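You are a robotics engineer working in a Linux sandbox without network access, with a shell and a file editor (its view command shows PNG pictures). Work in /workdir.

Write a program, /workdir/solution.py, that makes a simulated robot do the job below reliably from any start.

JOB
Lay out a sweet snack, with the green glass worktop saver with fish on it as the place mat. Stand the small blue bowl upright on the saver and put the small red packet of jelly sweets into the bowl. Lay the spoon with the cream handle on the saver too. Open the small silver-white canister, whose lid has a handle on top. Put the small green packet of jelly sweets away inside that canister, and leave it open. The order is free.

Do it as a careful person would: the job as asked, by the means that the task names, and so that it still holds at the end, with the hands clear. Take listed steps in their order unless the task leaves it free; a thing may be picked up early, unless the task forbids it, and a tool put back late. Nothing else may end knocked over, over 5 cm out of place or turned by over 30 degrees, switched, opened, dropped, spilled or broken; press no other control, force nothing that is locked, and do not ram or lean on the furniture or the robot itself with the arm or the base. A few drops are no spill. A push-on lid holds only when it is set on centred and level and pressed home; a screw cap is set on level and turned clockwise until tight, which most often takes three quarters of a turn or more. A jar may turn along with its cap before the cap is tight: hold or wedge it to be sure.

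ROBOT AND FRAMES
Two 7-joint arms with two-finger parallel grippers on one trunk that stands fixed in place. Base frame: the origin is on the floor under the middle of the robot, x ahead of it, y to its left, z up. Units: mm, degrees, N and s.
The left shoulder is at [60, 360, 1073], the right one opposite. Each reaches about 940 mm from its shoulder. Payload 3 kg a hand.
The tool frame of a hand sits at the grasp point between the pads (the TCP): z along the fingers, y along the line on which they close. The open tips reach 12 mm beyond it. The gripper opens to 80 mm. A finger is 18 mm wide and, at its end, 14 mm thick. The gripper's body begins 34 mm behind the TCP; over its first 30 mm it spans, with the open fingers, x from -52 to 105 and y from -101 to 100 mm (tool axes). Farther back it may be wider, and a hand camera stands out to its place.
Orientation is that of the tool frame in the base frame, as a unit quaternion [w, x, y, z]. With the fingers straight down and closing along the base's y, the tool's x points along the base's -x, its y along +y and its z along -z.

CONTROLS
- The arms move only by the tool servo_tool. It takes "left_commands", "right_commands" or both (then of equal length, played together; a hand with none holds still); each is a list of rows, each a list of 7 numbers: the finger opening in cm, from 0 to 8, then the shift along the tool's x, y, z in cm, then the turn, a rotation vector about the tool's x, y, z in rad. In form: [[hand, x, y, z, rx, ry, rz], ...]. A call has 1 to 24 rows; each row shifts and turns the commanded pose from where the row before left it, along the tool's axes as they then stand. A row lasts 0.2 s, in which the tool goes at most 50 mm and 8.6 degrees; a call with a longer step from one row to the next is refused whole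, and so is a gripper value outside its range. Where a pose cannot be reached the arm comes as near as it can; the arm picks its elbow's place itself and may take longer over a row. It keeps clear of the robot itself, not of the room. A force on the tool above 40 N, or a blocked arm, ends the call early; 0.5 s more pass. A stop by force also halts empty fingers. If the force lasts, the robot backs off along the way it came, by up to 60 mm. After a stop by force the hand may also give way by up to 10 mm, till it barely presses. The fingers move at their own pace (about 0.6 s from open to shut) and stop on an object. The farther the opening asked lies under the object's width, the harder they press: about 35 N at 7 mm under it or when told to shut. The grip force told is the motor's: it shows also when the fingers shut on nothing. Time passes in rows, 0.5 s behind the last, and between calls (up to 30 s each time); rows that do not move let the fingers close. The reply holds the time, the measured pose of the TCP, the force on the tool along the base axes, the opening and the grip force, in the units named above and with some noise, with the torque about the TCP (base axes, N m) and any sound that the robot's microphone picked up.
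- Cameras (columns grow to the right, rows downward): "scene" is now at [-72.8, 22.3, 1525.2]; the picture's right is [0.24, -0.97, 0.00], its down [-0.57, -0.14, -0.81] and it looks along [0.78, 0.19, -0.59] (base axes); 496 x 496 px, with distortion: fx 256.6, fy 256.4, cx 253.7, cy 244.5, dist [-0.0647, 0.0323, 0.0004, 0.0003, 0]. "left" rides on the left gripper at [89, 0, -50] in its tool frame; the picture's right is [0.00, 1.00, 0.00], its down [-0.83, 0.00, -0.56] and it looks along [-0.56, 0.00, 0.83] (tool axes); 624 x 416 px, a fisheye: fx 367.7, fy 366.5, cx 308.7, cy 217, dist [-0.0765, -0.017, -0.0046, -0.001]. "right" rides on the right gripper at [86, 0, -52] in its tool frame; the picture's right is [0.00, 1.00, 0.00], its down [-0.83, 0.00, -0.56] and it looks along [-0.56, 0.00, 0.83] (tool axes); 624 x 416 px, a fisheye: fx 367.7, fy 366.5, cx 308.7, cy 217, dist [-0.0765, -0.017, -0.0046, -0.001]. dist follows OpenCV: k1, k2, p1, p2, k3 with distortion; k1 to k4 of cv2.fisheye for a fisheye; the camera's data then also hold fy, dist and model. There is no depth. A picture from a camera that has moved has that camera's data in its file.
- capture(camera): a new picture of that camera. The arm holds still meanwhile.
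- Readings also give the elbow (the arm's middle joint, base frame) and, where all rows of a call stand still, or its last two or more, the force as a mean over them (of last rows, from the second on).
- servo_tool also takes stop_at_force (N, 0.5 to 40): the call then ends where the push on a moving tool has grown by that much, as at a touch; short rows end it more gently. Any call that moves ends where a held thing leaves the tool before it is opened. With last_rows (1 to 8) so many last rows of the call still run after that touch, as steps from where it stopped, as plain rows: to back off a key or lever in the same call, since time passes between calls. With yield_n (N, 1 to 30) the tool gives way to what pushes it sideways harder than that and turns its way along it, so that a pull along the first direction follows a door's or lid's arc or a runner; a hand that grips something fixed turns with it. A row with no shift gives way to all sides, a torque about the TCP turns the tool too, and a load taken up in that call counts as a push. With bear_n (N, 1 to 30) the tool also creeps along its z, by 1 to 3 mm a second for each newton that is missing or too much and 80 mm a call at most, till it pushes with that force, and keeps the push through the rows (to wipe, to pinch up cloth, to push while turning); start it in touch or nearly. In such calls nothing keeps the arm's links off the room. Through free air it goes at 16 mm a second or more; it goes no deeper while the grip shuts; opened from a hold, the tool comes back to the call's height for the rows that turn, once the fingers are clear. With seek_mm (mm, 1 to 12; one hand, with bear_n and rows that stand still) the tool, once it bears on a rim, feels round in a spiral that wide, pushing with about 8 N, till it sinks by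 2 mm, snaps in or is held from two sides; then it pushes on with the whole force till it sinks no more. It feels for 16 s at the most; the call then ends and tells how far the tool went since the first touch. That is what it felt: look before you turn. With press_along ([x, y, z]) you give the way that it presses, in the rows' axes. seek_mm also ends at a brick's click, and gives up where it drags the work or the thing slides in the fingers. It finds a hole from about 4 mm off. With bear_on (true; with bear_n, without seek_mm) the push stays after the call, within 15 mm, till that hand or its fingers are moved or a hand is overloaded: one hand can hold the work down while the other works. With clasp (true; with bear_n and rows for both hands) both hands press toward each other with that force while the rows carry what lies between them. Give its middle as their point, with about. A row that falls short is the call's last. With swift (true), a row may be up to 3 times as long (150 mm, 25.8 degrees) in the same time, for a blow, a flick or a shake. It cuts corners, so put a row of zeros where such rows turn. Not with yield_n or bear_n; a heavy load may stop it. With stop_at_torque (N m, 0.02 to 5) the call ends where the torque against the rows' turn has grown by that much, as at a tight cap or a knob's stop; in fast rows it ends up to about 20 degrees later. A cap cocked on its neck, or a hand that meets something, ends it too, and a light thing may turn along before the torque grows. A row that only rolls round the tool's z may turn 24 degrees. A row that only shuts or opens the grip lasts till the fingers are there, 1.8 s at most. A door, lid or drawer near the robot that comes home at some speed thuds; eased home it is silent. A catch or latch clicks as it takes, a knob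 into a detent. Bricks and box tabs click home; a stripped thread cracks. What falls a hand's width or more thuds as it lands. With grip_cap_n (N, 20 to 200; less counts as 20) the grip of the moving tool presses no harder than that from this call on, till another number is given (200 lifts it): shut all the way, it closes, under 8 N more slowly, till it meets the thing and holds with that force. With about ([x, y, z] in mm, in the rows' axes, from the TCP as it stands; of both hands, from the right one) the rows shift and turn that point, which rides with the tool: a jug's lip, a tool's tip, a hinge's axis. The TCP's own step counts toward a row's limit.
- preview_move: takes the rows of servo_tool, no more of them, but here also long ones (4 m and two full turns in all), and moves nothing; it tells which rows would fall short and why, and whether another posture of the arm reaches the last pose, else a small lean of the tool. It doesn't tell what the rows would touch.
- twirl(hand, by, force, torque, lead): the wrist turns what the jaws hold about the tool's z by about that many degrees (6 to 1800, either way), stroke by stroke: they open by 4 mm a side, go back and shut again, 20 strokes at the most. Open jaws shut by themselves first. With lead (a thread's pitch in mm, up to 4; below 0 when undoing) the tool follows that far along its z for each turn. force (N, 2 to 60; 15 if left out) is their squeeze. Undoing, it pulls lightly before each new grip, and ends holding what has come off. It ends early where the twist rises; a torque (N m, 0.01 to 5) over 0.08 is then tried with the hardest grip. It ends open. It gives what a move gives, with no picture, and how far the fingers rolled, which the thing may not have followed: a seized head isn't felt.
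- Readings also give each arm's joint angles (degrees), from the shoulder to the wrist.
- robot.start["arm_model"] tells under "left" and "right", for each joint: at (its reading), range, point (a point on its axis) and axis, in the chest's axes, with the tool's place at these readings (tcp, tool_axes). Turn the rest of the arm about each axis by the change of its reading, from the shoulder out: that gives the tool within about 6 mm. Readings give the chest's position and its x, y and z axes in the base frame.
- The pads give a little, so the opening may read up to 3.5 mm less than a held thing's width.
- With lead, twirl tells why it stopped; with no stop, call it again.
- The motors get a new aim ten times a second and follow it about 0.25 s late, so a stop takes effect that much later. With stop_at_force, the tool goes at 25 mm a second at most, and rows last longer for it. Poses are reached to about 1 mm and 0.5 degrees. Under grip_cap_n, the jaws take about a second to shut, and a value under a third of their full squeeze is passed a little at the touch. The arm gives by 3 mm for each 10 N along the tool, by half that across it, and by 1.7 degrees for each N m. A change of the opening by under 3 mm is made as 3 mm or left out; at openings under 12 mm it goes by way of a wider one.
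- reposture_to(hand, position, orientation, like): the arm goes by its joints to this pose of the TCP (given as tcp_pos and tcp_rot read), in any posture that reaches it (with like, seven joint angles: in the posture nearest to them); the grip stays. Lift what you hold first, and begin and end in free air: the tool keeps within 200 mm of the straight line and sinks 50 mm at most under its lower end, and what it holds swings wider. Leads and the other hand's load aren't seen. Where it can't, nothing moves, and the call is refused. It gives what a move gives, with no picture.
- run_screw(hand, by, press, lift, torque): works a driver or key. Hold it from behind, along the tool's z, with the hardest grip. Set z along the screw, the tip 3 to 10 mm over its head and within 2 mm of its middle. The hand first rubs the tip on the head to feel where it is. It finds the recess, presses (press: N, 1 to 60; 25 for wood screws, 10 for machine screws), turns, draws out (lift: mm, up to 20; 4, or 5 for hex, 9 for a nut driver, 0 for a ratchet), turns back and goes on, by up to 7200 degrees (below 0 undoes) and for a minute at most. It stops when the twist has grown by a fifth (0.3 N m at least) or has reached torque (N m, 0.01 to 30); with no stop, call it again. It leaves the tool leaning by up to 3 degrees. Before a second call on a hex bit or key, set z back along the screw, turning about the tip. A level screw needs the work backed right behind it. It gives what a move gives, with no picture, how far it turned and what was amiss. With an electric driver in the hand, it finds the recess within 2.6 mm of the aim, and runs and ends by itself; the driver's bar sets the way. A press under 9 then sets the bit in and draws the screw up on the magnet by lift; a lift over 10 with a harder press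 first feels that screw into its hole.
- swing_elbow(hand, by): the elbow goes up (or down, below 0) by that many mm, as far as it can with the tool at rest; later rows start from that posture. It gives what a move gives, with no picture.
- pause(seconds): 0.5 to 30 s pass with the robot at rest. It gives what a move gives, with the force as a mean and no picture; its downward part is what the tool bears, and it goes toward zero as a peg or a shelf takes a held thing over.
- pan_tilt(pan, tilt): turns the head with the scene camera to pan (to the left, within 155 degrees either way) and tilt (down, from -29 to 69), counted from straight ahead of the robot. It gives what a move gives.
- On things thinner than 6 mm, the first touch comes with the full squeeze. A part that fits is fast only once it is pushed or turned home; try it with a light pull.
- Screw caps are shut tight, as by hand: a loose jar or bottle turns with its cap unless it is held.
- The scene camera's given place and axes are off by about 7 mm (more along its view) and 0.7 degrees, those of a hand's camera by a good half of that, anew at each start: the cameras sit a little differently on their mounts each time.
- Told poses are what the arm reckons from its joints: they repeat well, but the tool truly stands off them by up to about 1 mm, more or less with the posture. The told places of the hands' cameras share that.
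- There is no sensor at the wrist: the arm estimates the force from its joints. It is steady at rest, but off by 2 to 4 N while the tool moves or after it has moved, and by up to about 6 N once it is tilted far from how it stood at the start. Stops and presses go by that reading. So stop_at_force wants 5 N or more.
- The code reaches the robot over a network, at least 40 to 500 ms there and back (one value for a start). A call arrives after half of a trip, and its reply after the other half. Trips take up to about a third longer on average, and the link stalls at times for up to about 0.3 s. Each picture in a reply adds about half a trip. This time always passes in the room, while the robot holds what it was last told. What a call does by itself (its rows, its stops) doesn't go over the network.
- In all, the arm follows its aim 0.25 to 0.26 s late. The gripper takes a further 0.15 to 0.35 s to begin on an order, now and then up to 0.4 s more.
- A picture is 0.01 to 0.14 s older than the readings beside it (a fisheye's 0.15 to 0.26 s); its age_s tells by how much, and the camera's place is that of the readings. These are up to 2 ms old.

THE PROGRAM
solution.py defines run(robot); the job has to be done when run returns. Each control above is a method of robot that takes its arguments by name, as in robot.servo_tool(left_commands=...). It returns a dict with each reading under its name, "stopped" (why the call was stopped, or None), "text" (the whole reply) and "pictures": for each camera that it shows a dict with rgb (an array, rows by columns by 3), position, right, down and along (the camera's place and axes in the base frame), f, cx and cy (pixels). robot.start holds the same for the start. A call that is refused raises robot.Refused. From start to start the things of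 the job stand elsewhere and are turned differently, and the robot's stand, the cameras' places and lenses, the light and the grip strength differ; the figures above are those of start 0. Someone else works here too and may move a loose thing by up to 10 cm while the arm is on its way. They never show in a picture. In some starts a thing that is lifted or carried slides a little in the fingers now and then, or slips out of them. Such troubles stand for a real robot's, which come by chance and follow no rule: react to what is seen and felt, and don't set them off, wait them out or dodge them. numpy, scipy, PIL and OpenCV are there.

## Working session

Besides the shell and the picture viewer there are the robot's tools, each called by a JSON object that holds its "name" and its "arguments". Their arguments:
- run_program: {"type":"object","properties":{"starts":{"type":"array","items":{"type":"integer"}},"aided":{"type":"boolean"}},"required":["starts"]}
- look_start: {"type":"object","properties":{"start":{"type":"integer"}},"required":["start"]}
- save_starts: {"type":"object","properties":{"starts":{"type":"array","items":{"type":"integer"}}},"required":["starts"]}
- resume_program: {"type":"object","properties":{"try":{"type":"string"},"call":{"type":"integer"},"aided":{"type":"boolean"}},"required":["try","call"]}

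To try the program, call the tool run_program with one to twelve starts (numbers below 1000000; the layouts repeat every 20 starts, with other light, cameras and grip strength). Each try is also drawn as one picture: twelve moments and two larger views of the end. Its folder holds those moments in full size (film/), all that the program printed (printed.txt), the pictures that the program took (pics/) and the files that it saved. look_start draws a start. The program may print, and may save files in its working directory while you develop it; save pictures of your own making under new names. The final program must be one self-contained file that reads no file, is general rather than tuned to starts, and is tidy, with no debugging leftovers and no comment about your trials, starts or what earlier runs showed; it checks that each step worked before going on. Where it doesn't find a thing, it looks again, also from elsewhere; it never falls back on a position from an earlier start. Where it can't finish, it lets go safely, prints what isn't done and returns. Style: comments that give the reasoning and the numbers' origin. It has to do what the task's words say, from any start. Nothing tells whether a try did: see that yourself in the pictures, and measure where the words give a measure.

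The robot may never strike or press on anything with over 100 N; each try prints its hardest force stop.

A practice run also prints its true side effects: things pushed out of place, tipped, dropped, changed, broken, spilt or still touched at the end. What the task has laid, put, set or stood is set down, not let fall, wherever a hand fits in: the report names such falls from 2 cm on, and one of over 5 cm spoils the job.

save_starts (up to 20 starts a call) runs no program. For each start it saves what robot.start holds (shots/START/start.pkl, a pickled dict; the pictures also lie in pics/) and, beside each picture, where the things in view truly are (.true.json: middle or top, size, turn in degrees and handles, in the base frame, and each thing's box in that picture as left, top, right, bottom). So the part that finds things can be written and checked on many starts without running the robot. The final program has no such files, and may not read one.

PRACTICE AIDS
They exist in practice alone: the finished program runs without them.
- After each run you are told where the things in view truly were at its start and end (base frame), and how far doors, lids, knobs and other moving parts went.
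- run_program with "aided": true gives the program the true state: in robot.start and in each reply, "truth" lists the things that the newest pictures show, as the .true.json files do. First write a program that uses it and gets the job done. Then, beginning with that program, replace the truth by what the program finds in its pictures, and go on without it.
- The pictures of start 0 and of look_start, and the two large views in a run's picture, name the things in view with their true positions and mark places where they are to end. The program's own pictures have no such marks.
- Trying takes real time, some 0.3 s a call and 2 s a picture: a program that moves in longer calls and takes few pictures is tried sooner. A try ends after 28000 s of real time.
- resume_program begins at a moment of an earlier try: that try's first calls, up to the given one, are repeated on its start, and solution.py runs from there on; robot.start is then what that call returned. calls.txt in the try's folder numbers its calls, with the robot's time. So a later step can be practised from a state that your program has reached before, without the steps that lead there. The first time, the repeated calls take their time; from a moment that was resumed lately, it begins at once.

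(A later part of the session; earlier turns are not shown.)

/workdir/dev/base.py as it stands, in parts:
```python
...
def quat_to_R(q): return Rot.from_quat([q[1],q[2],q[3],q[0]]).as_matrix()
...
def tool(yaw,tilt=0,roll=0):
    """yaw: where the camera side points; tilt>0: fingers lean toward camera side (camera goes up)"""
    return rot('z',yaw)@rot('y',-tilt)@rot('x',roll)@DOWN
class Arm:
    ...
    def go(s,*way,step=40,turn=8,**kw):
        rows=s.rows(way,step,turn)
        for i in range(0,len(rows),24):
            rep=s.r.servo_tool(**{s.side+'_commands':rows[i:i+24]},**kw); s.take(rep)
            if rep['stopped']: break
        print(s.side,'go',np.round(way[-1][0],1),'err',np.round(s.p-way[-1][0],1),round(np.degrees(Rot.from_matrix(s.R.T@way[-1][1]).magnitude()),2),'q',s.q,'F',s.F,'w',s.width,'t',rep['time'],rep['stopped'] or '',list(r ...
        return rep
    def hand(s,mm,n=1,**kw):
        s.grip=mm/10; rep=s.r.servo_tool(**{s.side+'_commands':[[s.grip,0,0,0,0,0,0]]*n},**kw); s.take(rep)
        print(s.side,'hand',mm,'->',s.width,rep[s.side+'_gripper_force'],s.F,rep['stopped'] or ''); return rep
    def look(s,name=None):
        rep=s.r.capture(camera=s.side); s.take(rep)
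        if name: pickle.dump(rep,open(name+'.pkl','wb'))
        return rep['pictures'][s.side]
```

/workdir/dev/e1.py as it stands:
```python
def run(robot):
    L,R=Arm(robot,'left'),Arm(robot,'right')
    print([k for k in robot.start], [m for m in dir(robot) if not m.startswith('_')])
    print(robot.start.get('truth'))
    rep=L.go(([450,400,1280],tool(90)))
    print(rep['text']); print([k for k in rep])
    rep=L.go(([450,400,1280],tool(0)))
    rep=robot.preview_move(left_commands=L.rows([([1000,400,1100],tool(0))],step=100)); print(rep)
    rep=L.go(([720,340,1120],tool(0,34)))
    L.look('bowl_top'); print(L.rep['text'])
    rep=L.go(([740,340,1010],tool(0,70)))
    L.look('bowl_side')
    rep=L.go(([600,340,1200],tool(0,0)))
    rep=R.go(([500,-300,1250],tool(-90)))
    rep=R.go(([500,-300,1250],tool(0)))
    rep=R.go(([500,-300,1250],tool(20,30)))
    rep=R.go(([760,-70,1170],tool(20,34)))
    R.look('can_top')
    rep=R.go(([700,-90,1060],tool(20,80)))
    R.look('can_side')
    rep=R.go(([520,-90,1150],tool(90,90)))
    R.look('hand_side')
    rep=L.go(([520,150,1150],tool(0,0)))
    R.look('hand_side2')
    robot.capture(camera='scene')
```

{"name": "run_program", "arguments": {"starts": [0], "aided": true}}

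```text
start 0: the program crashed; ended at 9 s after 5 calls; force stops 0; side effects: none; picture: runs/003_start0/film.png
truly, at the start (base frame, mm): cereal bowl middle [870.0, 340.0, 938.0], turned 0.0 degrees; glass worktop saver middle [655.0, 335.0, 913.0], turned 0.0 degrees; jelly packet middle [652.0, 70.0, 925.0], turned 29.0 degrees; dessert spoon middle [609.0, -31.0, 914.0], turned -168.0 degrees; canister middle [810.0, -55.0, 977.0], turned -107.0 degrees; jelly packet middle [577.0, -129.0, 925.0], turned -134.0 degrees; bottle top middle [765.0, 165.0, 931.0], turned 0.0 degrees
truly, at the end (base frame, mm): cereal bowl middle [870.0, 340.0, 938.0], turned 0.0 degrees; glass worktop saver middle [655.0, 335.0, 913.0], turned 0.0 degrees; jelly packet middle [652.0, 70.0, 925.0], turned 29.0 degrees; dessert spoon middle [609.0, -31.0, 914.0], turned -168.0 degrees; canister middle [810.0, -55.0, 977.0], turned -107.0 degrees; jelly packet middle [577.0, -129.0, 925.0], turned -134.0 degrees; bottle top middle [765.0, 165.0, 931.0], turned 0.0 degrees; lid middle [950.0, 220.0, 1047.0], turned 0.0 degrees; glass storage jar middle [950.0, 220.0, 977.0], turned 0.0 degrees; stock pot lid middle [1020.0, 520.0, 1124.0], turned 90.0 degrees; stock pot middle [1020.0, 520.0, 1006.0], turned 90.0 degrees; dishwasher program dial middle [581.0, 270.0, 777.0], turned to 0.0 degrees (shut 0.0, open 240.0); lid middle [810.0, -55.0, 1053.0], turned -107.0 degrees
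truly, parts that move: dishwasher program dial turns from 0 (shut) to 240 (open) degrees: 0 at the start, 0 to 0 on the way, 0 at the end
int angles', 'left_elbow', 'right_tcp_pos', 'right_tcp_rot', 'right_ft_force', 'right_ft_torque', 'right_width', 'right_gripper_force', 'right_joint angles', 'right_elbow', "left joints allow a turn about the tool's z of", 'chest position', 'chest axes', 'head pan, tilt', 'truth', 'pictures']
left go [ 450  400 1280] err [-0.1  1.3  0.1] 0.23 q [37.3, -34.3, -29.6, 115.4, -16.4, 95.1, -169.3] F [ 0.7 -0.1 -1.2] w 79.9 t 6.2  []
{'stopped': None, 'text': 'left hand would fall short: row 4, 5, 6 (row 4: the arm is stretched; short by 17.0 mm and 0.0 degrees; no clear posture reaches the last pose from here)', 'left hand would fall short': 'row 4, 5, 6 (row 4: the arm is stretched; short by 17.0 mm and 0.0 degrees; no clear posture reaches the last pose from here)', 'truth': [{'name': 'cereal bowl', 'centre': [870.0, 340.0, 938.0], 'size': [150.0, 143.0, 56.0], 'yaw': 0.0, 'tilt': 0, 'foot_top_z': [910.0, 966.0]}, {'name': 'glass worktop saver', 'centre': [655.0, 335.0, 913.0], 'size': [270.0, 400.0, 6.0], 'yaw': 0.0, 'tilt': 0, 'foot_top_z': [910.0, 916.0]}, {'name': 'jelly packet', 'centre': [652.0, 70.0, 925.0], 'size': [85.0, 60.0, 30.0], 'yaw': 29.0, 'tilt': 0, 'foot_top_z': [910.0, 940.0]}, {'name': 'dessert spoon', 'centre': [609.0, -31.0, 914.0], 'size': [181.0, 32.0, 9.0], 'yaw': -168.0, 'tilt': 0, 'foot_top_z': [910.0, 919.0]}, {'name': 'canister', 'centre': [810.0, -55.0, 977.0], 'size': [106.0, 106.0, 135.0], 'yaw': -107.0, 'tilt': 0, 'foot_top_z': [910.0, 1045.0]}, {'name': 'jelly packet', 'centre': [577.0, -129.0, 925.0], 'size': [85.0, 60.0, 30.0], 'yaw': -134.0, 'tilt': 0, 'foot_top_z': [910.0, 940.0]}], 'pictures': {}}
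left go [ 720  340 1120] err [ 1.   0.4 -0.2] 0.26 q [44.2, 5.7, -42.9, 118.8, 5.8, 23.2, -182.0] F [ 0.7 -2.3  0. ] w 79.9 t 8.9  []
Traceback (most recent call last):
  File "solution.py", line 52, in run
    L.look('bowl_top'); print(L.rep['text'])
    ~~~~~~^^^^^^^^^^^^
  File "solution.py", line 40, in look
    rep=s.r.capture(camera=s.side); s.take(rep)
                                    ~~~~~~^^^^^
  File "solution.py", line 17, in take
    s.rep=rep; s.p=np.array(rep[s.side+'_tcp_pos'],float); s.R=quat_to_R(rep[s.side+'_tcp_rot'])
                            ~~~^^^^^^^^^^^^^^^^^^^
KeyError: 'left_tcp_pos'
```

```bash
cd /workdir; head -c 2500 runs/003_start0/printed.txt | tail -c 900; grep -n "allow a turn" runs/003_start0/printed.txt | cut -c1-200; cat runs/003_start0/calls.txt | cut -c1-200; sed -i 's/rep=s.r.capture(camera=s.side); s.take(rep)/rep=s.r.capture(camera=s.side); s.last=rep/' dev/base.py; sed -i "s/print(L.rep\['text'\])/print(L.last['text'],list(L.last))/; /robot.start.get('truth')/d; /for k in robot.start/d; s/; print(rep)$/; print(rep['text'])/" dev/e1.py; cat dev/base.py dev/e1.py > solution.py
```

```text
ft_tcp_rot: [0.001, 0.708, 0.706, -0.002]
left_ft_force: [-0.1, -0.4, 0.0]
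left_ft_torque: [-0.05, -0.03, 0.0]
left_width: 79.9
left_gripper_force: 0.0
left_joint angles: [17.5, -29.8, -16.7, 115.8, -7.9, 93.0, -87.6]
left_elbow: [-16.9, 408.9, 1385.8]
right_tcp_pos: [456.6, -162.9, 1348.7]
right_tcp_rot: [0.0, 0.0, 1.0, 0.0]
right_ft_force: [2.4, 1.8, -0.4]
right_ft_torque: [-0.17, 0.24, -0.18]
right_width: 79.9
right_gripper_force: 0.1
right_joint angles: [15.5, -15.8, 8.6, 94.3, 2.4, 101.4, 24.2]
right_elbow: [49.1, -350.0, 1399.1]
left joints allow a turn about the tool's z of: [190.0, -300.0]
chest position: [-0.0, 0.1, 1073.1]
chest axes: [[1.0, 0.0, 0.0], [0.0, 1.0, 0.0001], [0.0, -0.0001, 1.0]]
head pan, tilt: [13.7, 36.2]
['stopped', 'text', 'time', 'left_tcp_pos', 'left_tcp_rot', 'left_ft_force', 'left_ft_torque', 'left_width', 'left_gripper_force', 'left_joint angles', 'left_e21:left joints allow a turn about the tool's z of: [190.0, -300.0]
25:['stopped', 'text', 'time', 'left_tcp_pos', 'left_tcp_rot', 'left_ft_force', 'left_ft_torque', 'left_width', 'left_gripper_force', 'left_joint angles', 'left_elbow', 'right_tcp_pos', 'right_tcp_rot
1 3.1 s servo_tool
2 6.2 s servo_tool
3 6.4 s preview_move
4 8.9 s servo_tool
5 9.1 s capture
```

{"name": "run_program", "arguments": {"starts": [0], "aided": true}}

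```text
start 0: the program ran to its end; ended at 38 s after 20 calls; force stops 0; side effects: none; picture: runs/004_start0/film.png
truly, at the start (base frame, mm): cereal bowl middle [870.0, 340.0, 938.0], turned 0.0 degrees; glass worktop saver middle [655.0, 335.0, 913.0], turned 0.0 degrees; jelly packet middle [652.0, 70.0, 925.0], turned 29.0 degrees; dessert spoon middle [609.0, -31.0, 914.0], turned -168.0 degrees; canister middle [810.0, -55.0, 977.0], turned -107.0 degrees; jelly packet middle [577.0, -129.0, 925.0], turned -134.0 degrees; bottle top middle [765.0, 165.0, 931.0], turned 0.0 degrees
truly, at the end (base frame, mm): cereal bowl middle [870.0, 340.0, 938.0], turned 0.0 degrees; glass worktop saver middle [655.0, 335.0, 913.0], turned 0.0 degrees; jelly packet middle [652.0, 70.0, 925.0], turned 29.0 degrees; dessert spoon middle [609.0, -31.0, 914.0], turned -168.0 degrees; canister middle [810.0, -55.0, 977.0], turned -107.0 degrees; jelly packet middle [577.0, -129.0, 925.0], turned -134.0 degrees; lid middle [810.0, -55.0, 1053.0], turned -107.0 degrees; medicine bottle cap middle [833.0, -316.0, 1068.0], turned -50.0 degrees; medicine bottle middle [833.0, -316.0, 996.0], turned -50.0 degrees; wipes pack middle [725.0, -355.0, 994.0]; wipes pack middle [700.0, -350.0, 964.0]; bottle top middle [765.0, 165.0, 931.0], turned 0.0 degrees; kitchen scale middle [670.0, -357.0, 929.0], turned 0.0 degrees; sun lotion bottle middle [883.0, -340.0, 992.0], turned 20.0 degrees; end cupboard top drawer middle [768.0, -236.0, 751.0], slid to 0.0 (shut 0.0, open 380.0); kitchen scale tare button middle [582.0, -402.0, 938.0], slid to -0.0 (shut 0.0, open 3.0)
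truly, parts that move: dishwasher program dial turns from 0 (shut) to 240 (open) degrees: 0 at the start, 0 to 0 on the way, 0 at the end; kitchen scale tare button slides from 0 (shut) to 3 (open) mm: -0 at the start, -0 to -0 on the way, -0 at the end; end cupboard top drawer slides from 0 (shut) to 380 (open) mm: 0 at the start, 0 to 0 on the way, 0 at the end
ight_width: 79.9
right_gripper_force: 0.1
right_joint angles: [15.5, -15.8, 8.6, 94.3, 2.4, 101.4, 24.2]
right_elbow: [49.1, -350.0, 1399.1]
left joints allow a turn about the tool's z of: [190.0, -300.0]
chest position: [-0.0, 0.1, 1073.1]
chest axes: [[1.0, 0.0, 0.0], [0.0, 1.0, 0.0001], [0.0, -0.0001, 1.0]]
head pan, tilt: [13.7, 36.2]
['stopped', 'text', 'time', 'left_tcp_pos', 'left_tcp_rot', 'left_ft_force', 'left_ft_torque', 'left_width', 'left_gripper_force', 'left_joint angles', 'left_elbow', 'right_tcp_pos', 'right_tcp_rot', 'right_ft_force', 'right_ft_torque', 'right_width', 'right_gripper_force', 'right_joint angles', 'right_elbow', "left joints allow a turn about the tool's z of", 'chest position', 'chest axes', 'head pan, tilt', 'truth', 'pictures']
left go [ 450  400 1280] err [0.4 0.2 0.5] 0.11 q [37.4, -34.2, -29.5, 115.3, -16.3, 95.1, -169.2] F [ 0.3 -0.2 -0.8] w 79.9 t 6.3  []
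left hand would fall short: row 4, 5, 6 (row 4: the arm is stretched; short by 17.0 mm and 0.0 degrees; no clear posture reaches the last pose from here)
left go [ 720  340 1120] err [-0.6  1.7  0.8] 0.14 q [44.0, 5.4, -42.8, 119.0, 5.9, 23.0, -182.3] F [ 1.  -0.9  0.3] w 79.9 t 8.8  []
taken ['stopped', 'text', 'taken', 'truth', 'pictures']
left go [ 740  340 1010] err [ 0.3  0.1 -1. ] 0.43 q [-48.5, 26.1, 51.4, 115.4, -162.8, 24.6, -34.6] F [-2.2 -0.3  0. ] w 79.9 t 14.2  []
left go [ 600  340 1200] err [-0.5 -0.8 -0.6] 0.2 q [-37.2, -5.4, 37.7, 104.5, 3.2, 79.7, -180.3] F [ 0.3  0.2 -0.2] w 79.9 t 18.1  []
right go [ 500 -300 1250] err [-0.2  0.5  0.6] 0.18 q [22.0, -20.7, -11.5, 113.5, -4.0, 87.0, -78.6] F [ 1.4  2.1 -0.6] w 79.9 t 21.3  []
right go [ 500 -300 1250] err [-0.1  0.4  0.1] 0.26 q [35.2, -22.2, -21.8, 113.6, -8.2, 87.1, -164.9] F [ 2.2 -0.6 -1.2] w 79.9 t 24.4  []
right go [ 500 -300 1250] err [-0.8 -0.5 -0.5] 0.51 q [37.4, -42.0, -24.5, 137.5, -17.2, 52.0, -178.1] F [ 2.   2.6 -2.2] w 79.9 t 26.1  []
right go [ 760  -70 1170] err [-0.1  1.   0.9] 0.33 q [45.6, 20.9, -26.7, 90.4, 12.3, 37.3, -184.5] F [ 0.5 -0.3 -0.2] w 79.9 t 28.7  []
right go [ 700  -90 1060] err [ 0.1  1.  -0.5] 0.46 q [-51.5, 60.6, 83.0, 119.4, -163.8, 41.7, -71.2] F [ 3.3  4.1 -1.3] w 79.9 t 33.7  []
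right go [ 520  -90 1150] err [180.3   0.5 -90.7] 70.65 q [-51.6, 60.6, 82.9, 119.3, -163.7, 41.5, -71.3] F [ 0.8  3.9 -1.6] w 79.9 t 34.9  []
left go [ 520  150 1150] err [ 0.1  0.4 -0.4] 0.36 q [-27.8, -15.1, 47.7, 117.8, 11.3, 72.9, -164.4] F [ 0.5 -0.5 -1. ] w 79.9 t 37.2  []
```

```bash
cd /workdir; ls runs/004_start0 runs/004_start0/pics runs/004_start0/film; cat > dev/mont.py <<'EOF'
import sys
from PIL import Image
def mont(files,out,cols=3,scale=1.0):
    ims=[Image.open(f).convert('RGB') if isinstance(f,str) else Image.fromarray(f) for f in files]
    ims=[i.resize((int(i.width*scale),int(i.height*scale)),Image.LANCZOS) for i in ims]
    w=max(i.width for i in ims); h=max(i.height for i in ims); rows=(len(ims)+cols-1)//cols
    M=Image.new('RGB',(w*cols,h*rows))
    for i,im in enumerate(ims): M.paste(im,((i%cols)*w,(i//cols)*h))
    M.save(out)
if __name__=='__main__': mont(sys.argv[4:],sys.argv[1],int(sys.argv[2]),float(sys.argv[3]))
EOF
python3 dev/mont.py v/a.png 3 1 $(ls runs/004_start0/pics/*.png | grep -v 000_ | head -6)
```

```text
runs/004_start0:
bowl_side.pkl
bowl_top.pkl
calls.txt
can_side.pkl
can_top.pkl
film
film.png
hand_side.pkl
hand_side2.pkl
pics
printed.txt
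solution.py

runs/004_start0/film:
00_0s.png
01_6s.png
02_6s.png
03_14s.png
04_21s.png
05_21s.png
06_29s.png
07_29s.png
08_34s.png
09_38s.png
10_38s.png
11_38s.png

runs/004_start0/pics:
000_left.json
000_left.png
000_right.json
000_right.png
000_scene.json
000_scene.png
006_left.json
006_left.png
009_left.json
009_left.png
017_right.json
017_right.png
019_right.json
019_right.png
022_right.json
022_right.png
024_right.json
024_right.png
025_scene.json
025_scene.png
```

View /workdir/v/a.png

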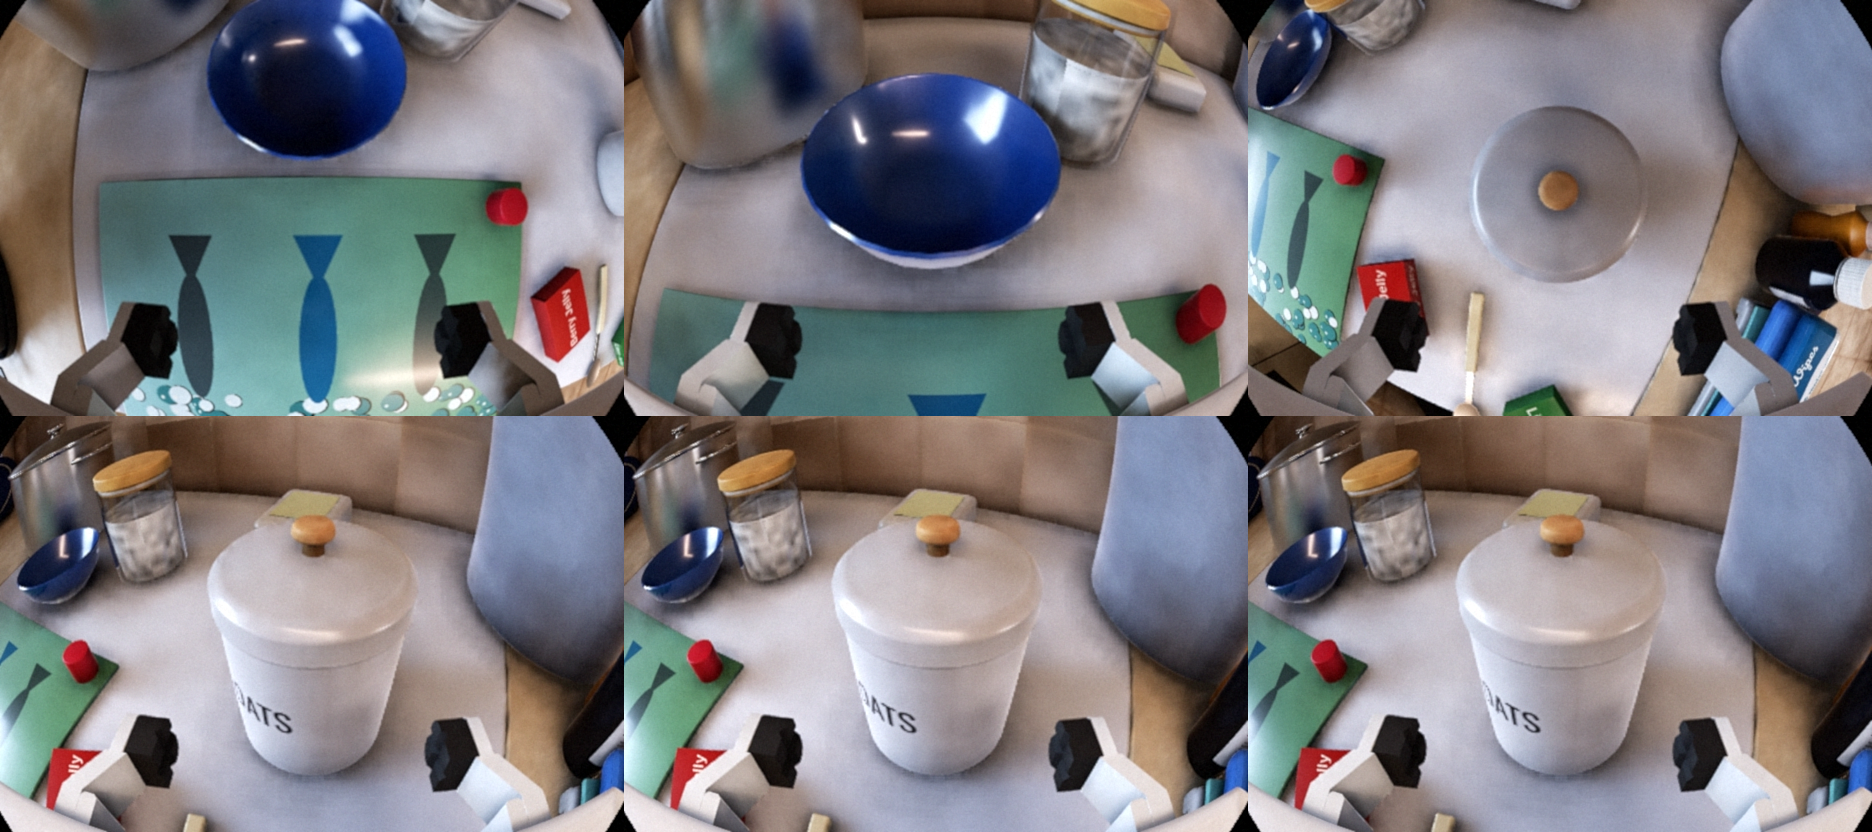

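View /workdir/runs/004_start0/film.png

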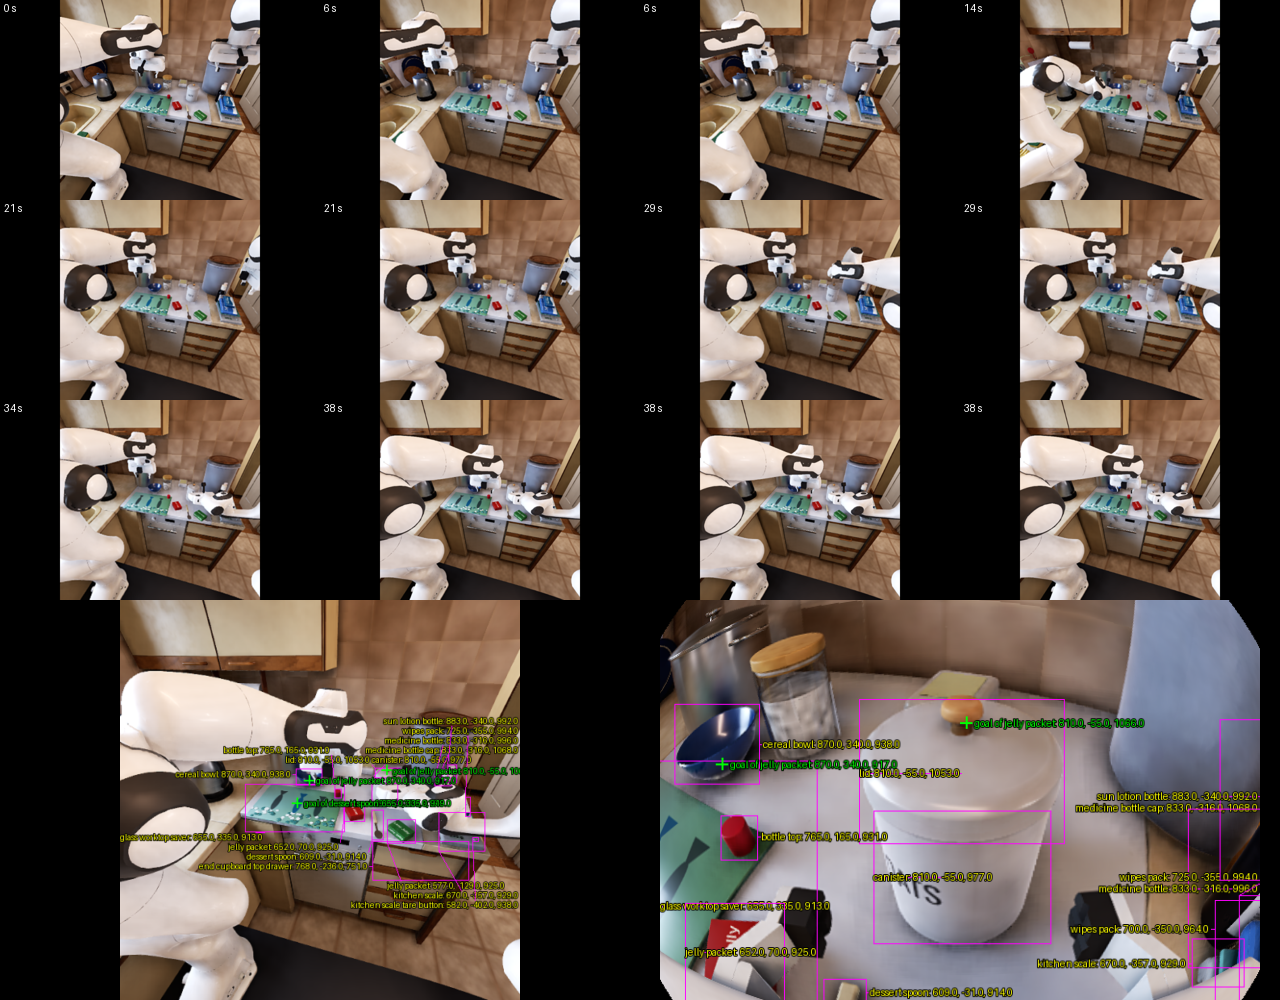

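```bash
cd /workdir; cat > dev/cam.py <<'EOF'
import numpy as np, cv2
def basis(pic): return np.array([pic['right'],pic['down'],pic['along']],float)
def project(pic,P):
    c=(np.asarray(P,float)-pic['position'])@basis(pic).T
    k=pic['dist']
    if pic['model']=='fisheye':
        r=np.hypot(c[...,0],c[...,1])+1e-9; th=np.arctan2(r,c[...,2]); t2=th*th
        s=th*(1+t2*(k[0]+t2*(k[1]+t2*(k[2]+t2*k[3]))))/r
        x,y=c[...,0]*s,c[...,1]*s
    else:
        a,b=c[...,0]/c[...,2],c[...,1]/c[...,2]; r2=a*a+b*b; s=1+r2*(k[0]+r2*(k[1]+r2*k[4]))
        x=a*s+2*k[2]*a*b+k[3]*(r2+2*a*a); y=b*s+k[2]*(r2+2*b*b)+2*k[3]*a*b
    return np.stack([pic['f']*x+pic['cx'],pic['fy']*y+pic['cy']],-1)
def rays(pic,uv):
    uv=np.asarray(uv,float).reshape(-1,1,2); K=np.array([[pic['f'],0,pic['cx']],[0,pic['fy'],pic['cy']],[0,0,1]])
    n=(cv2.fisheye.undistortPoints(uv,K,np.array(pic['dist'],float)) if pic['model']=='fisheye' else cv2.undistortPoints(uv,K,np.array(pic['dist'],float))).reshape(-1,2)
    d=np.c_[n,np.ones(len(n))]@basis(pic); return d/np.linalg.norm(d,axis=1,keepdims=True)
def onplane(pic,uv,z):
    d=rays(pic,uv); return pic['position']+d*((z-pic['position'][2])/d[:,2])[:,None]
def ortho(pic,origin,ex,ey,nx,ny,res):
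    g=np.asarray(origin,float)+np.arange(nx)[None,:,None]*res*np.array(ex,float)+np.arange(ny)[:,None,None]*res*np.array(ey,float)
    uv=project(pic,g).astype(np.float32); return cv2.remap(pic['rgb'],uv[...,0],uv[...,1],cv2.INTER_CUBIC)
EOF
cat > dev/e2.py <<'EOF'
def run(robot):
    L,R=Arm(robot,'left'),Arm(robot,'right')
    L.go(([520,330,1230],tool(90)))
    L.go(([520,220,1190],tool(90,-45)))
    R.go(([520,-150,1250],tool(-90)))
    R.go(([520,-10,1130],tool(0)))
    L.look('h0'); pickle.dump(R.rep,open('r0.pkl','wb'))
    R.go(([520,-80,1130],tool(0)))
    R.go(([520,-80,1130],tool(-90)))
    R.go(([520,20,1130],tool(-90)))
    L.look('h1'); pickle.dump(R.rep,open('r1.pkl','wb'))
    R.hand(30)
    L.look('h2'); pickle.dump(R.rep,open('r2.pkl','wb'))
    R.look('f30')
    R.hand(0); R.look('f0')
    R.hand(50)
    L.go(([450,400,1280],tool(90)))
    R.go(([600,-100,1180],tool(20,0)))
    R.go(([780,-66,1140],tool(20,34)))
    R.look('lid0')
    T=tool(20,34); k=np.array([810,-55,1068.])
    R.go((k-40*T[:,2],T),(k,T),step=20)
    R.look('lid1')
    R.hand(0)
    R.look('lid2')
    for i in range(5):
        R.go((k+[0,0,6*(i+1)],T),step=3)
    R.look('lid3'); print([t for t in R.last['truth'] if t['name'] in('lid','canister')])
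    R.go((k+[0,0,60],T),step=10)
    R.go(([700,-200,1128],T),step=25)
    R.go(([700,-200,960],T),step=25)
    R.go(([700,-200,940],T),step=2,stop_at_force=5)
    R.look('lid4')
    R.hand(50)
    R.go(([700,-200,1150],T),step=25)
    R.go(([770,-70,1150],T),step=25)
    R.look('open')
    R.go(([730,-85,1120],tool(20,45)),step=25)
    R.look('open2')
EOF
cat dev/base.py dev/e2.py > solution.py
```

```text
(no output)
```

{"name": "run_program", "arguments": {"starts": [0], "aided": true}}

```text
start 0: the program ran to its end; ended at 58 s after 40 calls; force stops 0; side effects: none; picture: runs/005_start0/film.png
truly, at the start (base frame, mm): cereal bowl middle [870.0, 340.0, 938.0], turned 0.0 degrees; glass worktop saver middle [655.0, 335.0, 913.0], turned 0.0 degrees; jelly packet middle [652.0, 70.0, 925.0], turned 29.0 degrees; dessert spoon middle [609.0, -31.0, 914.0], turned -168.0 degrees; canister middle [810.0, -55.0, 977.0], turned -107.0 degrees; jelly packet middle [577.0, -129.0, 925.0], turned -134.0 degrees; bottle top middle [765.0, 165.0, 931.0], turned 0.0 degrees
truly, at the end (base frame, mm): cereal bowl middle [870.0, 340.0, 938.0], turned 0.0 degrees; glass worktop saver middle [655.0, 335.0, 913.0], turned 0.0 degrees; jelly packet middle [652.0, 70.0, 925.0], turned 29.0 degrees; dessert spoon middle [609.0, -31.0, 914.0], turned -168.0 degrees; canister middle [811.0, -55.0, 977.0], turned -107.0 degrees; jelly packet middle [577.0, -129.0, 925.0], turned -134.0 degrees; lid middle [702.0, -200.0, 932.0], turned -107.0 degrees; medicine bottle cap middle [833.0, -316.0, 1068.0], turned -50.0 degrees; medicine bottle middle [833.0, -316.0, 996.0], turned -50.0 degrees; wipes pack middle [725.0, -355.0, 994.0];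 wipes pack middle [700.0, -350.0, 964.0]; bottle top middle [765.0, 165.0, 931.0], turned 0.0 degrees; sun lotion bottle middle [883.0, -340.0, 992.0], turned 20.0 degrees; kitchen scale middle [670.0, -357.0, 929.0], turned 0.0 degrees; lid middle [950.0, 220.0, 1047.0], turned 0.0 degrees; kitchen scale tare button middle [582.0, -402.0, 938.0], slid to -0.0 (shut 0.0, open 3.0)
truly, parts that move: dishwasher program dial turns from 0 (shut) to 240 (open) degrees: 0 at the start, 0 to 0 on the way, 0 at the end; kitchen scale tare button slides from 0 (shut) to 3 (open) mm: -0 at the start, -0 to -0 on the way, -0 at the end; end cupboard top drawer slides from 0 (shut) to 380 (open) mm: 0 at the start, 0 to 0 on the way, 0 at the end
 1.3  0.7 -3.4] w 49.7 t 30.5  []
right go [ 810.  -55. 1068.] err [0.6 0.  4.3] 0.64 q [17.7, 33.0, 5.5, 84.1, -7.7, 28.5, -173.0] F [1.  1.3 6.2] w 49.7 t 32.5  []
right hand 0 -> 19.4 35.4 [2.  2.5 5.6] 
right go [ 810.  -55. 1074.] err [ 0.1  0.3 -1.5] 0.31 q [17.7, 33.0, 5.5, 83.9, -7.7, 29.2, -172.9] F [4.7 1.2 5. ] w 19.4 t 35.7  []
right go [ 810.  -55. 1080.] err [-0.3 -0.7 -2.8] 0.22 q [17.5, 32.7, 5.7, 83.4, -7.6, 30.4, -173.1] F [ 1.   1.5 -2.9] w 19.4 t 37.0  []
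right go [ 810.  -55. 1086.] err [-0.4  0.   0.4] 0.22 q [17.5, 32.3, 5.9, 82.7, -7.6, 31.5, -173.1] F [ 2.8  4.5 -4.2] w 19.4 t 38.4  []
right go [ 810.  -55. 1092.] err [ 0.7 -0.1 -0.2] 0.46 q [17.7, 32.2, 5.7, 82.0, -8.0, 32.3, -172.9] F [ 1.8  2.5 -2.2] w 19.4 t 39.5  []
right go [ 810.  -55. 1098.] err [ 0.   0.5 -0.6] 0.31 q [17.4, 31.8, 6.1, 82.1, -7.7, 32.1, -173.0] F [ 2.2  2.6 -2.2] w 19.4 t 40.8  []
[{'name': 'canister', 'centre': [811.0, -55.0, 977.0], 'size': [106.0, 106.0, 135.0], 'yaw': -107.0, 'tilt': 0, 'foot_top_z': [910.0, 1045.0]}, {'name': 'lid', 'centre': [812.0, -54.0, 1078.0], 'size': [112.0, 112.0, 44.0], 'yaw': -107.0, 'tilt': 0, 'foot_top_z': [1055.0, 1100.0], 'handles': [[812.0, -54.0, 1095.0]]}, {'name': 'lid', 'centre': [950.0, 220.0, 1047.0], 'size': [100.0, 100.0, 25.0], 'yaw': 0.0, 'tilt': 0, 'foot_top_z': [1034.0, 1060.0]}]
right go [ 810.  -55. 1128.] err [ 0.2 -0.2  0.6] 0.22 q [17.0, 30.8, 6.8, 78.8, -7.4, 36.9, -173.5] F [ 0.8  1.8 -1. ] w 19.4 t 42.7  []
right go [ 700 -200 1128] err [ 0.5 -0.4 -0.4] 0.26 q [3.6, 3.6, 10.4, 118.3, 7.2, 24.4, -191.9] F [ 4.2  0.8 -3.3] w 19.4 t 45.0  []
right go [ 700 -200  960] err [0.2 0.2 0.8] 0.42 q [3.7, 19.0, 10.8, 125.4, 4.2, 2.0, -191.5] F [ 1.1  1.4 -2.2] w 19.4 t 47.1  []
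right go [ 700 -200  940] err [ 0.6 -0.4 11.7] 0.13 q [0.6, 20.3, 13.3, 125.3, -0.1, 1.1, -188.1] F [ 1.8  2.5 -3.5] w 19.4 t 49.4 stopped in row 8 (right hand): the force on the tool changed by as much as was asked; the commanded pose now lies on the row's line, as far along as the tool got []
right hand 50 -> 50.4 0.1 [ 1.8  2.4 -3.4] 
right go [ 700 -200 1150] err [-0.7  0.1 -0.3] 0.13 q [-5.7, 2.3, 19.7, 116.6, 5.8, 27.6, -190.5] F [ 3.2  1.3 -1.8] w 50.4 t 53.5  []
right go [ 770  -70 1150] err [-0.1 -0.4  0.4] 0.18 q [6.4, 22.2, 18.7, 90.2, -14.0, 35.3, -169.2] F [ 2.3  2.3 -2.5] w 50.4 t 55.4  []
right go [ 730  -85 1120] err [ 0.  -0.2 -0.2] 0.51 q [6.3, 14.4, 15.3, 111.3, -20.1, 9.9, -162.4] F [ 2.5  2.  -2. ] w 50.4 t 57.1  []
```

```bash
cd /workdir; head -22 runs/005_start0/printed.txt | cut -c1-170; cat > dev/t1.py <<'EOF'
import pickle,sys; sys.path.insert(0,'dev')
from cam import *; from base import *; from mont import mont
D='runs/005_start0/'
out=[]
for i in range(3):
    pic=pickle.load(open(D+f'h{i}.pkl','rb'))['pictures']['left']; r=pickle.load(open(D+f'r{i}.pkl','rb'))
    p=np.array(r['right_tcp_pos'])
    res=0.4
    im=ortho(pic,p+[-130,0,130],[1,0,0],[0,0,-1],650,420,res).copy()
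    for x in range(-120,121,20):
        u=int((x+130)/res); cv2.line(im,(u,0),(u,419),(0,255,0) if x==0 else (255,255,0),1); cv2.putText(im,str(x),(u+1,12),0,0.35,(255,0,0))
    for z in range(-20,121,20):
        v=int((130-z)/res); cv2.line(im,(0,v),(649,v),(0,255,0) if z==0 else (255,255,0),1); cv2.putText(im,str(z),(0,v),0,0.35,(255,0,0))
    out.append(im); print(pic['position'],p)
out+= [pickle.load(open(D+f'{n}.pkl','rb'))['pictures']['right']['rgb'] for n in ['f30','f0','lid1','lid3','open','open2']]
mont(out,'v/a.png',3)
EOF
python3 dev/t1.py
```

```text
left go [ 520  330 1230] err [-0.4  0.  -0.9] 0.3 q [15.7, -18.1, -10.2, 114.5, -3.0, 83.5, -83.8] F [-0.3 -0.3  0.1] w 79.9 t 3.1  []
left go [ 520  220 1190] err [1.3 1.2 0.3] 0.58 q [23.0, -18.7, -19.1, 127.3, 41.2, 71.1, -99.0] F [-0.3  0.2 -1.5] w 79.9 t 5.2  []
right go [ 520 -150 1250] err [0.2 0.4 0.5] 0.23 q [23.0, -9.4, 1.4, 102.8, 0.1, 86.6, -65.8] F [ 1.  -0.4  2.2] w 79.9 t 8.3  []
right go [ 520  -10 1130] err [-0.7  0.6  0.7] 0.32 q [30.9, 3.1, 6.6, 105.8, -0.2, 71.0, -142.6] F [1.8 0.  0.4] w 79.9 t 11.4  []
right go [ 520  -80 1130] err [ 0.   0.4 -0.2] 0.43 q [27.4, -3.7, 3.8, 114.2, 0.5, 69.6, -148.7] F [ 1.6  0.3 -0.5] w 79.9 t 12.9  []
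right go [ 520  -80 1130] err [ 0.8 -0.7  0.2] 0.37 q [24.6, -3.7, 6.6, 114.1, 0.1, 69.6, -58.7] F [ 1.   1.1 -0.9] w 79.9 t 16.0  []
right go [ 520   20 1130] err [-0.8 -0.3  0. ] 0.11 q [28.9, 6.6, 11.3, 101.6, -1.3, 72.1, -49.5] F [ 0.   1.9 -1.4] w 79.9 t 17.4  []
right hand 30 -> 30.2 0.3 [ 1.3  0.3 -1.4] 
right hand 0 -> 0.0 26.7 [ 1.3  0.3 -1.4] 
right hand 50 -> 49.7 0.1 [ 1.3  0.3 -1.4] 
left go [ 450  400 1280] err [ 0.5 -0.7  0.8] 0.5 q [11.5, -29.2, -12.4, 116.1, -5.8, 92.2, -89.9] F [ 0.7 -1.1 -0.3] w 79.9 t 25.1  []
right go [ 600 -100 1180] err [ 0.5 -0.1 -0.3] 0.38 q [16.0, 6.9, 10.3, 93.9, -0.9, 79.4, -173.9] F [ 1.1  2.5 -1.2] w 49.7 t 28.6  []
right go [ 780  -66 1140] err [0.  0.  0.3] 0.5 q [17.8, 23.8, 5.5, 87.9, -6.3, 34.9, -173.9] F [ 1.3  0.7 -3.4] w 49.7 t 30.5  []
right go [ 810.  -55. 1068.] err [0.6 0.  4.3] 0.64 q [17.7, 33.0, 5.5, 84.1, -7.7, 28.5, -173.0] F [1.  1.3 6.2] w 49.7 t 32.5  []
right hand 0 -> 19.4 35.4 [2.  2.5 5.6] 
right go [ 810.  -55. 1074.] err [ 0.1  0.3 -1.5] 0.31 q [17.7, 33.0, 5.5, 83.9, -7.7, 29.2, -172.9] F [4.7 1.2 5. ] w 19.4 t 35.7  []
right go [ 810.  -55. 1080.] err [-0.3 -0.7 -2.8] 0.22 q [17.5, 32.7, 5.7, 83.4, -7.6, 30.4, -173.1] F [ 1.   1.5 -2.9] w 19.4 t 37.0  []
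right go [ 810.  -55. 1086.] err [-0.4  0.   0.4] 0.22 q [17.5, 32.3, 5.9, 82.7, -7.6, 31.5, -173.1] F [ 2.8  4.5 -4.2] w 19.4 t 38.4  []
right go [ 810.  -55. 1092.] err [ 0.7 -0.1 -0.2] 0.46 q [17.7, 32.2, 5.7, 82.0, -8.0, 32.3, -172.9] F [ 1.8  2.5 -2.2] w 19.4 t 39.5  []
right go [ 810.  -55. 1098.] err [ 0.   0.5 -0.6] 0.31 q [17.4, 31.8, 6.1, 82.1, -7.7, 32.1, -173.0] F [ 2.2  2.6 -2.2] w 19.4 t 40.8  []
[{'name': 'canister', 'centre': [811.0, -55.0, 977.0], 'size': [106.0, 106.0, 135.0], 'yaw': -107.0, 'tilt': 0, 'foot_top_z': [910.0, 1045.0]}, {'name': 'lid', 'centre': 
right go [ 810.  -55. 1128.] err [ 0.2 -0.2  0.6] 0.22 q [17.0, 30.8, 6.8, 78.8, -7.4, 36.9, -173.5] F [ 0.8  1.8 -1. ] w 19.4 t 42.7  []
[ 519.9  320.  1164. ] [ 519.3   -9.4 1130.7]
[ 520.   320.2 1163.9] [ 519.2   19.7 1130. ]
[ 520.   319.8 1164. ] [ 518.9   20.3 1129.8]
```

View /workdir/v/a.png

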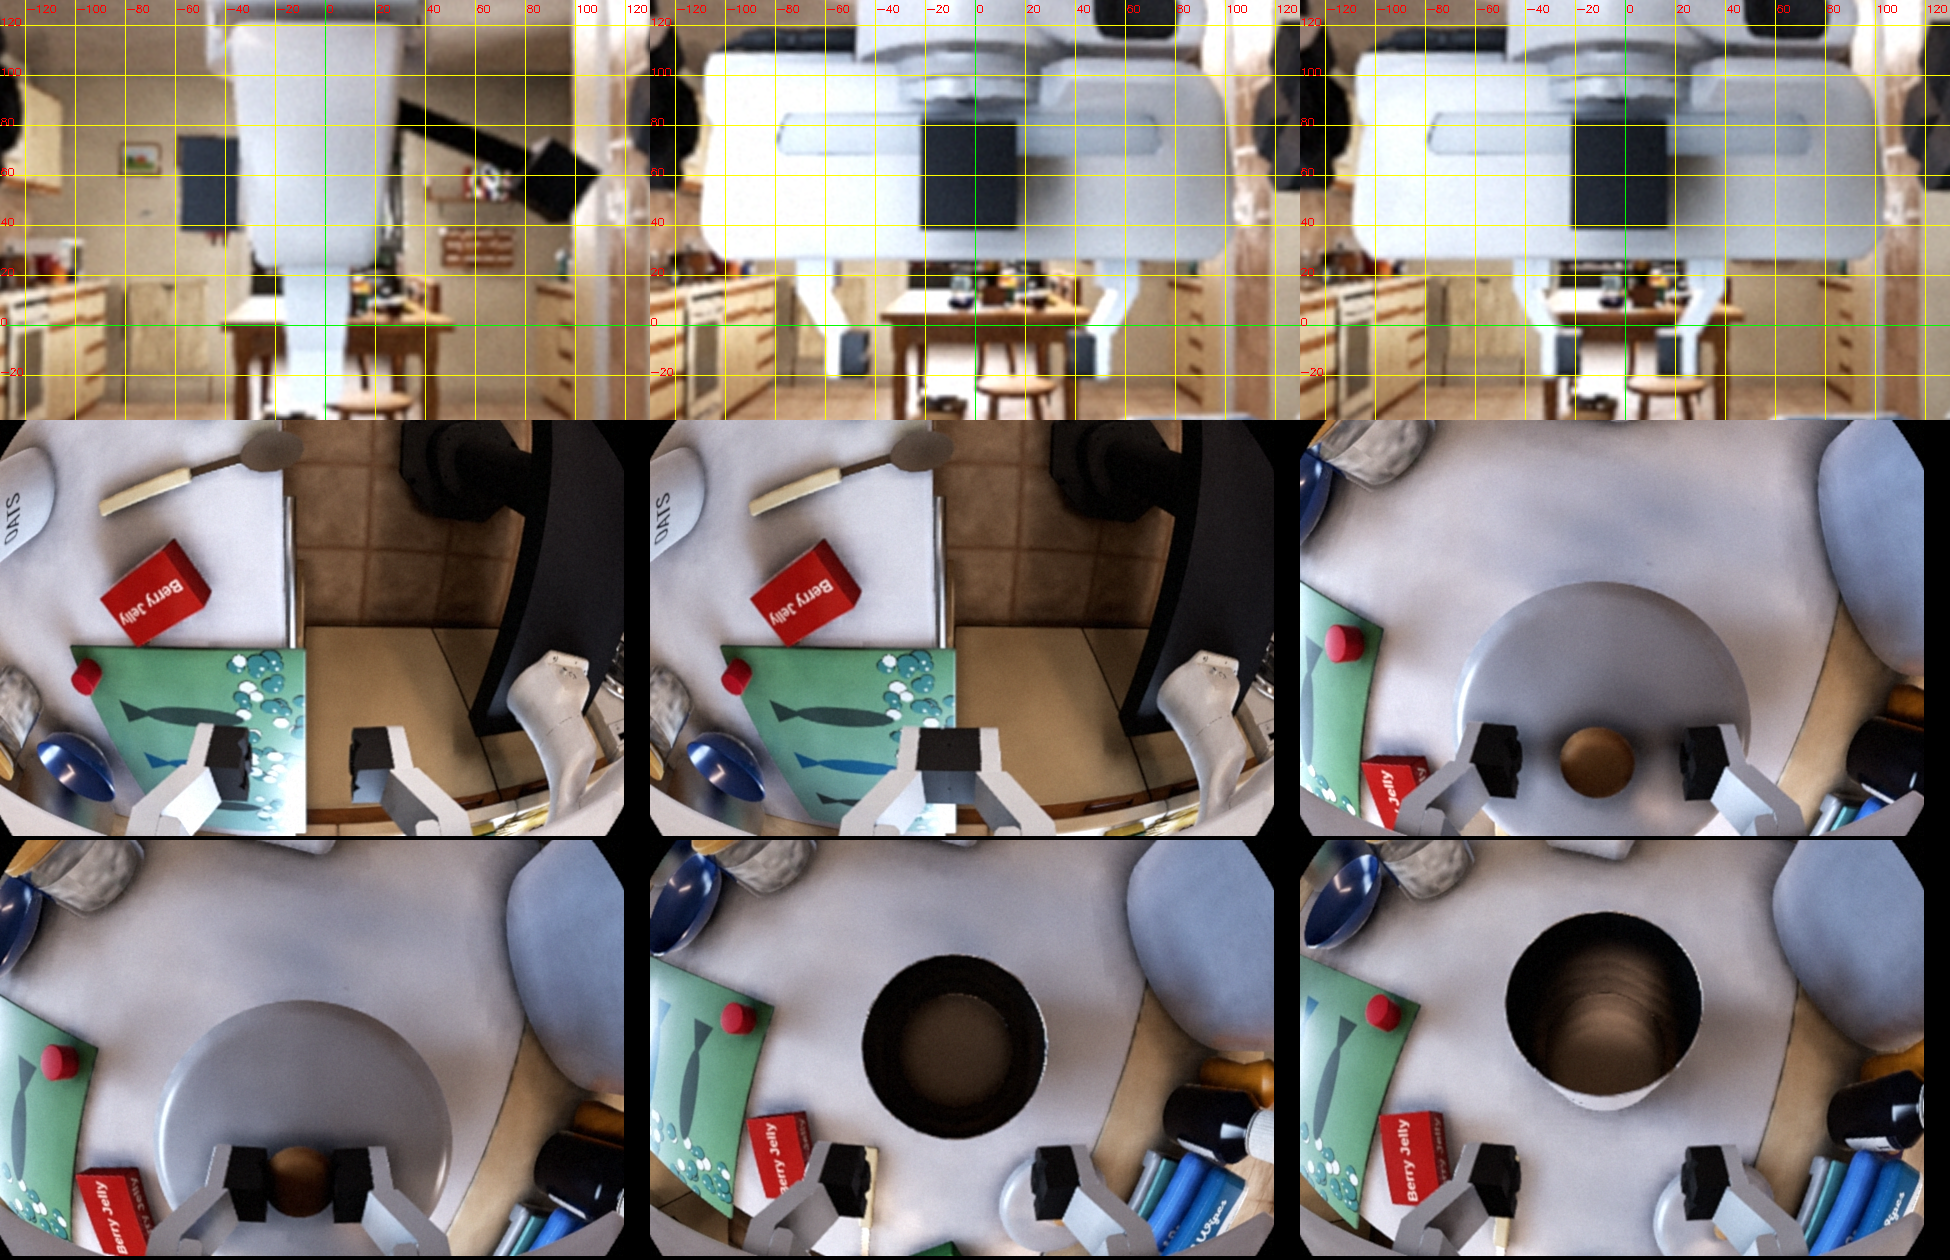

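```bash
cd /workdir; cat > dev/t2.py <<'EOF'
import pickle,sys; sys.path.insert(0,'dev')
from cam import *; from base import *; from mont import mont
for s in range(20):
    d=pickle.load(open(f'shots/{s}/start.pkl','rb'))
    o=[]
    for c in ['left','right']:
        p=d['pictures'][c]; R=quat_to_R(d[c+'_tcp_rot'])
        o.append((np.round(R.T@(p['position']-d[c+'_tcp_pos']),1),np.round(R.T@p['along'],3),p['f'],p['cx'],p['cy'],p['rgb'].shape[:2]))
    if s<8: print(s,*o[0],'|',*o[1][:3], d['pictures']['scene']['f'])
D='runs/004_start0/'
out=[]
for f,c in [('runs/004_start0/can_side.pkl','right'),('runs/004_start0/bowl_side.pkl','left'),('runs/005_start0/f0.pkl','right')]:
    im=pickle.load(open(f,'rb'))['pictures'][c]['rgb'][280:416,60:560]
    im=(255*(im/255.)**0.6).astype(np.uint8)
    out.append(cv2.resize(im,None,fx=3,fy=3,interpolation=cv2.INTER_CUBIC))
mont(out,'v/a.png',1)
EOF
python3 dev/t2.py
```

```text
0 [ 88.9   0.4 -51.1] [-0.563  0.     0.827] 367.7 308.7 217.0 (416, 624) | [ 85.8   0.1 -51.6] [-0.562  0.001  0.827] 367.7 256.6
1 [ 85.8  -0.3 -52.9] [-0.562 -0.001  0.827] 367.7 308.7 217.0 (416, 624) | [ 86.6  -0.7 -51.5] [-0.563 -0.     0.827] 367.7 219.9
2 [ 86.6  -0.9 -52.8] [-0.563  0.     0.826] 367.7 308.7 217.0 (416, 624) | [ 86.9   0.2 -51.7] [-0.562 -0.     0.827] 367.7 224.0
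3 [ 86.8  -0.3 -53. ] [-0.562 -0.001  0.827] 367.7 308.7 217.0 (416, 624) | [ 86.5   0.4 -51.6] [-0.563  0.     0.827] 367.7 245.0
4 [ 87.2   0.6 -53. ] [-0.562  0.001  0.827] 367.7 308.7 217.0 (416, 624) | [ 86.5   1.  -51.6] [-0.562  0.001  0.827] 367.7 244.4
5 [ 86.8  -0.1 -52.9] [-0.562  0.002  0.828] 367.7 308.7 217.0 (416, 624) | [ 86.9   0.2 -51.6] [-0.562  0.003  0.827] 367.7 205.2
6 [ 86.2  -0.6 -52.7] [-0.564  0.     0.826] 367.7 308.7 217.0 (416, 624) | [ 86.7  -0.2 -51.6] [-0.563 -0.     0.826] 367.7 195.8
7 [ 86.8   0.3 -52.8] [-0.562 -0.001  0.827] 367.7 308.7 217.0 (416, 624) | [ 86.4   0.4 -51.4] [-0.562 -0.     0.827] 367.7 211.3
```

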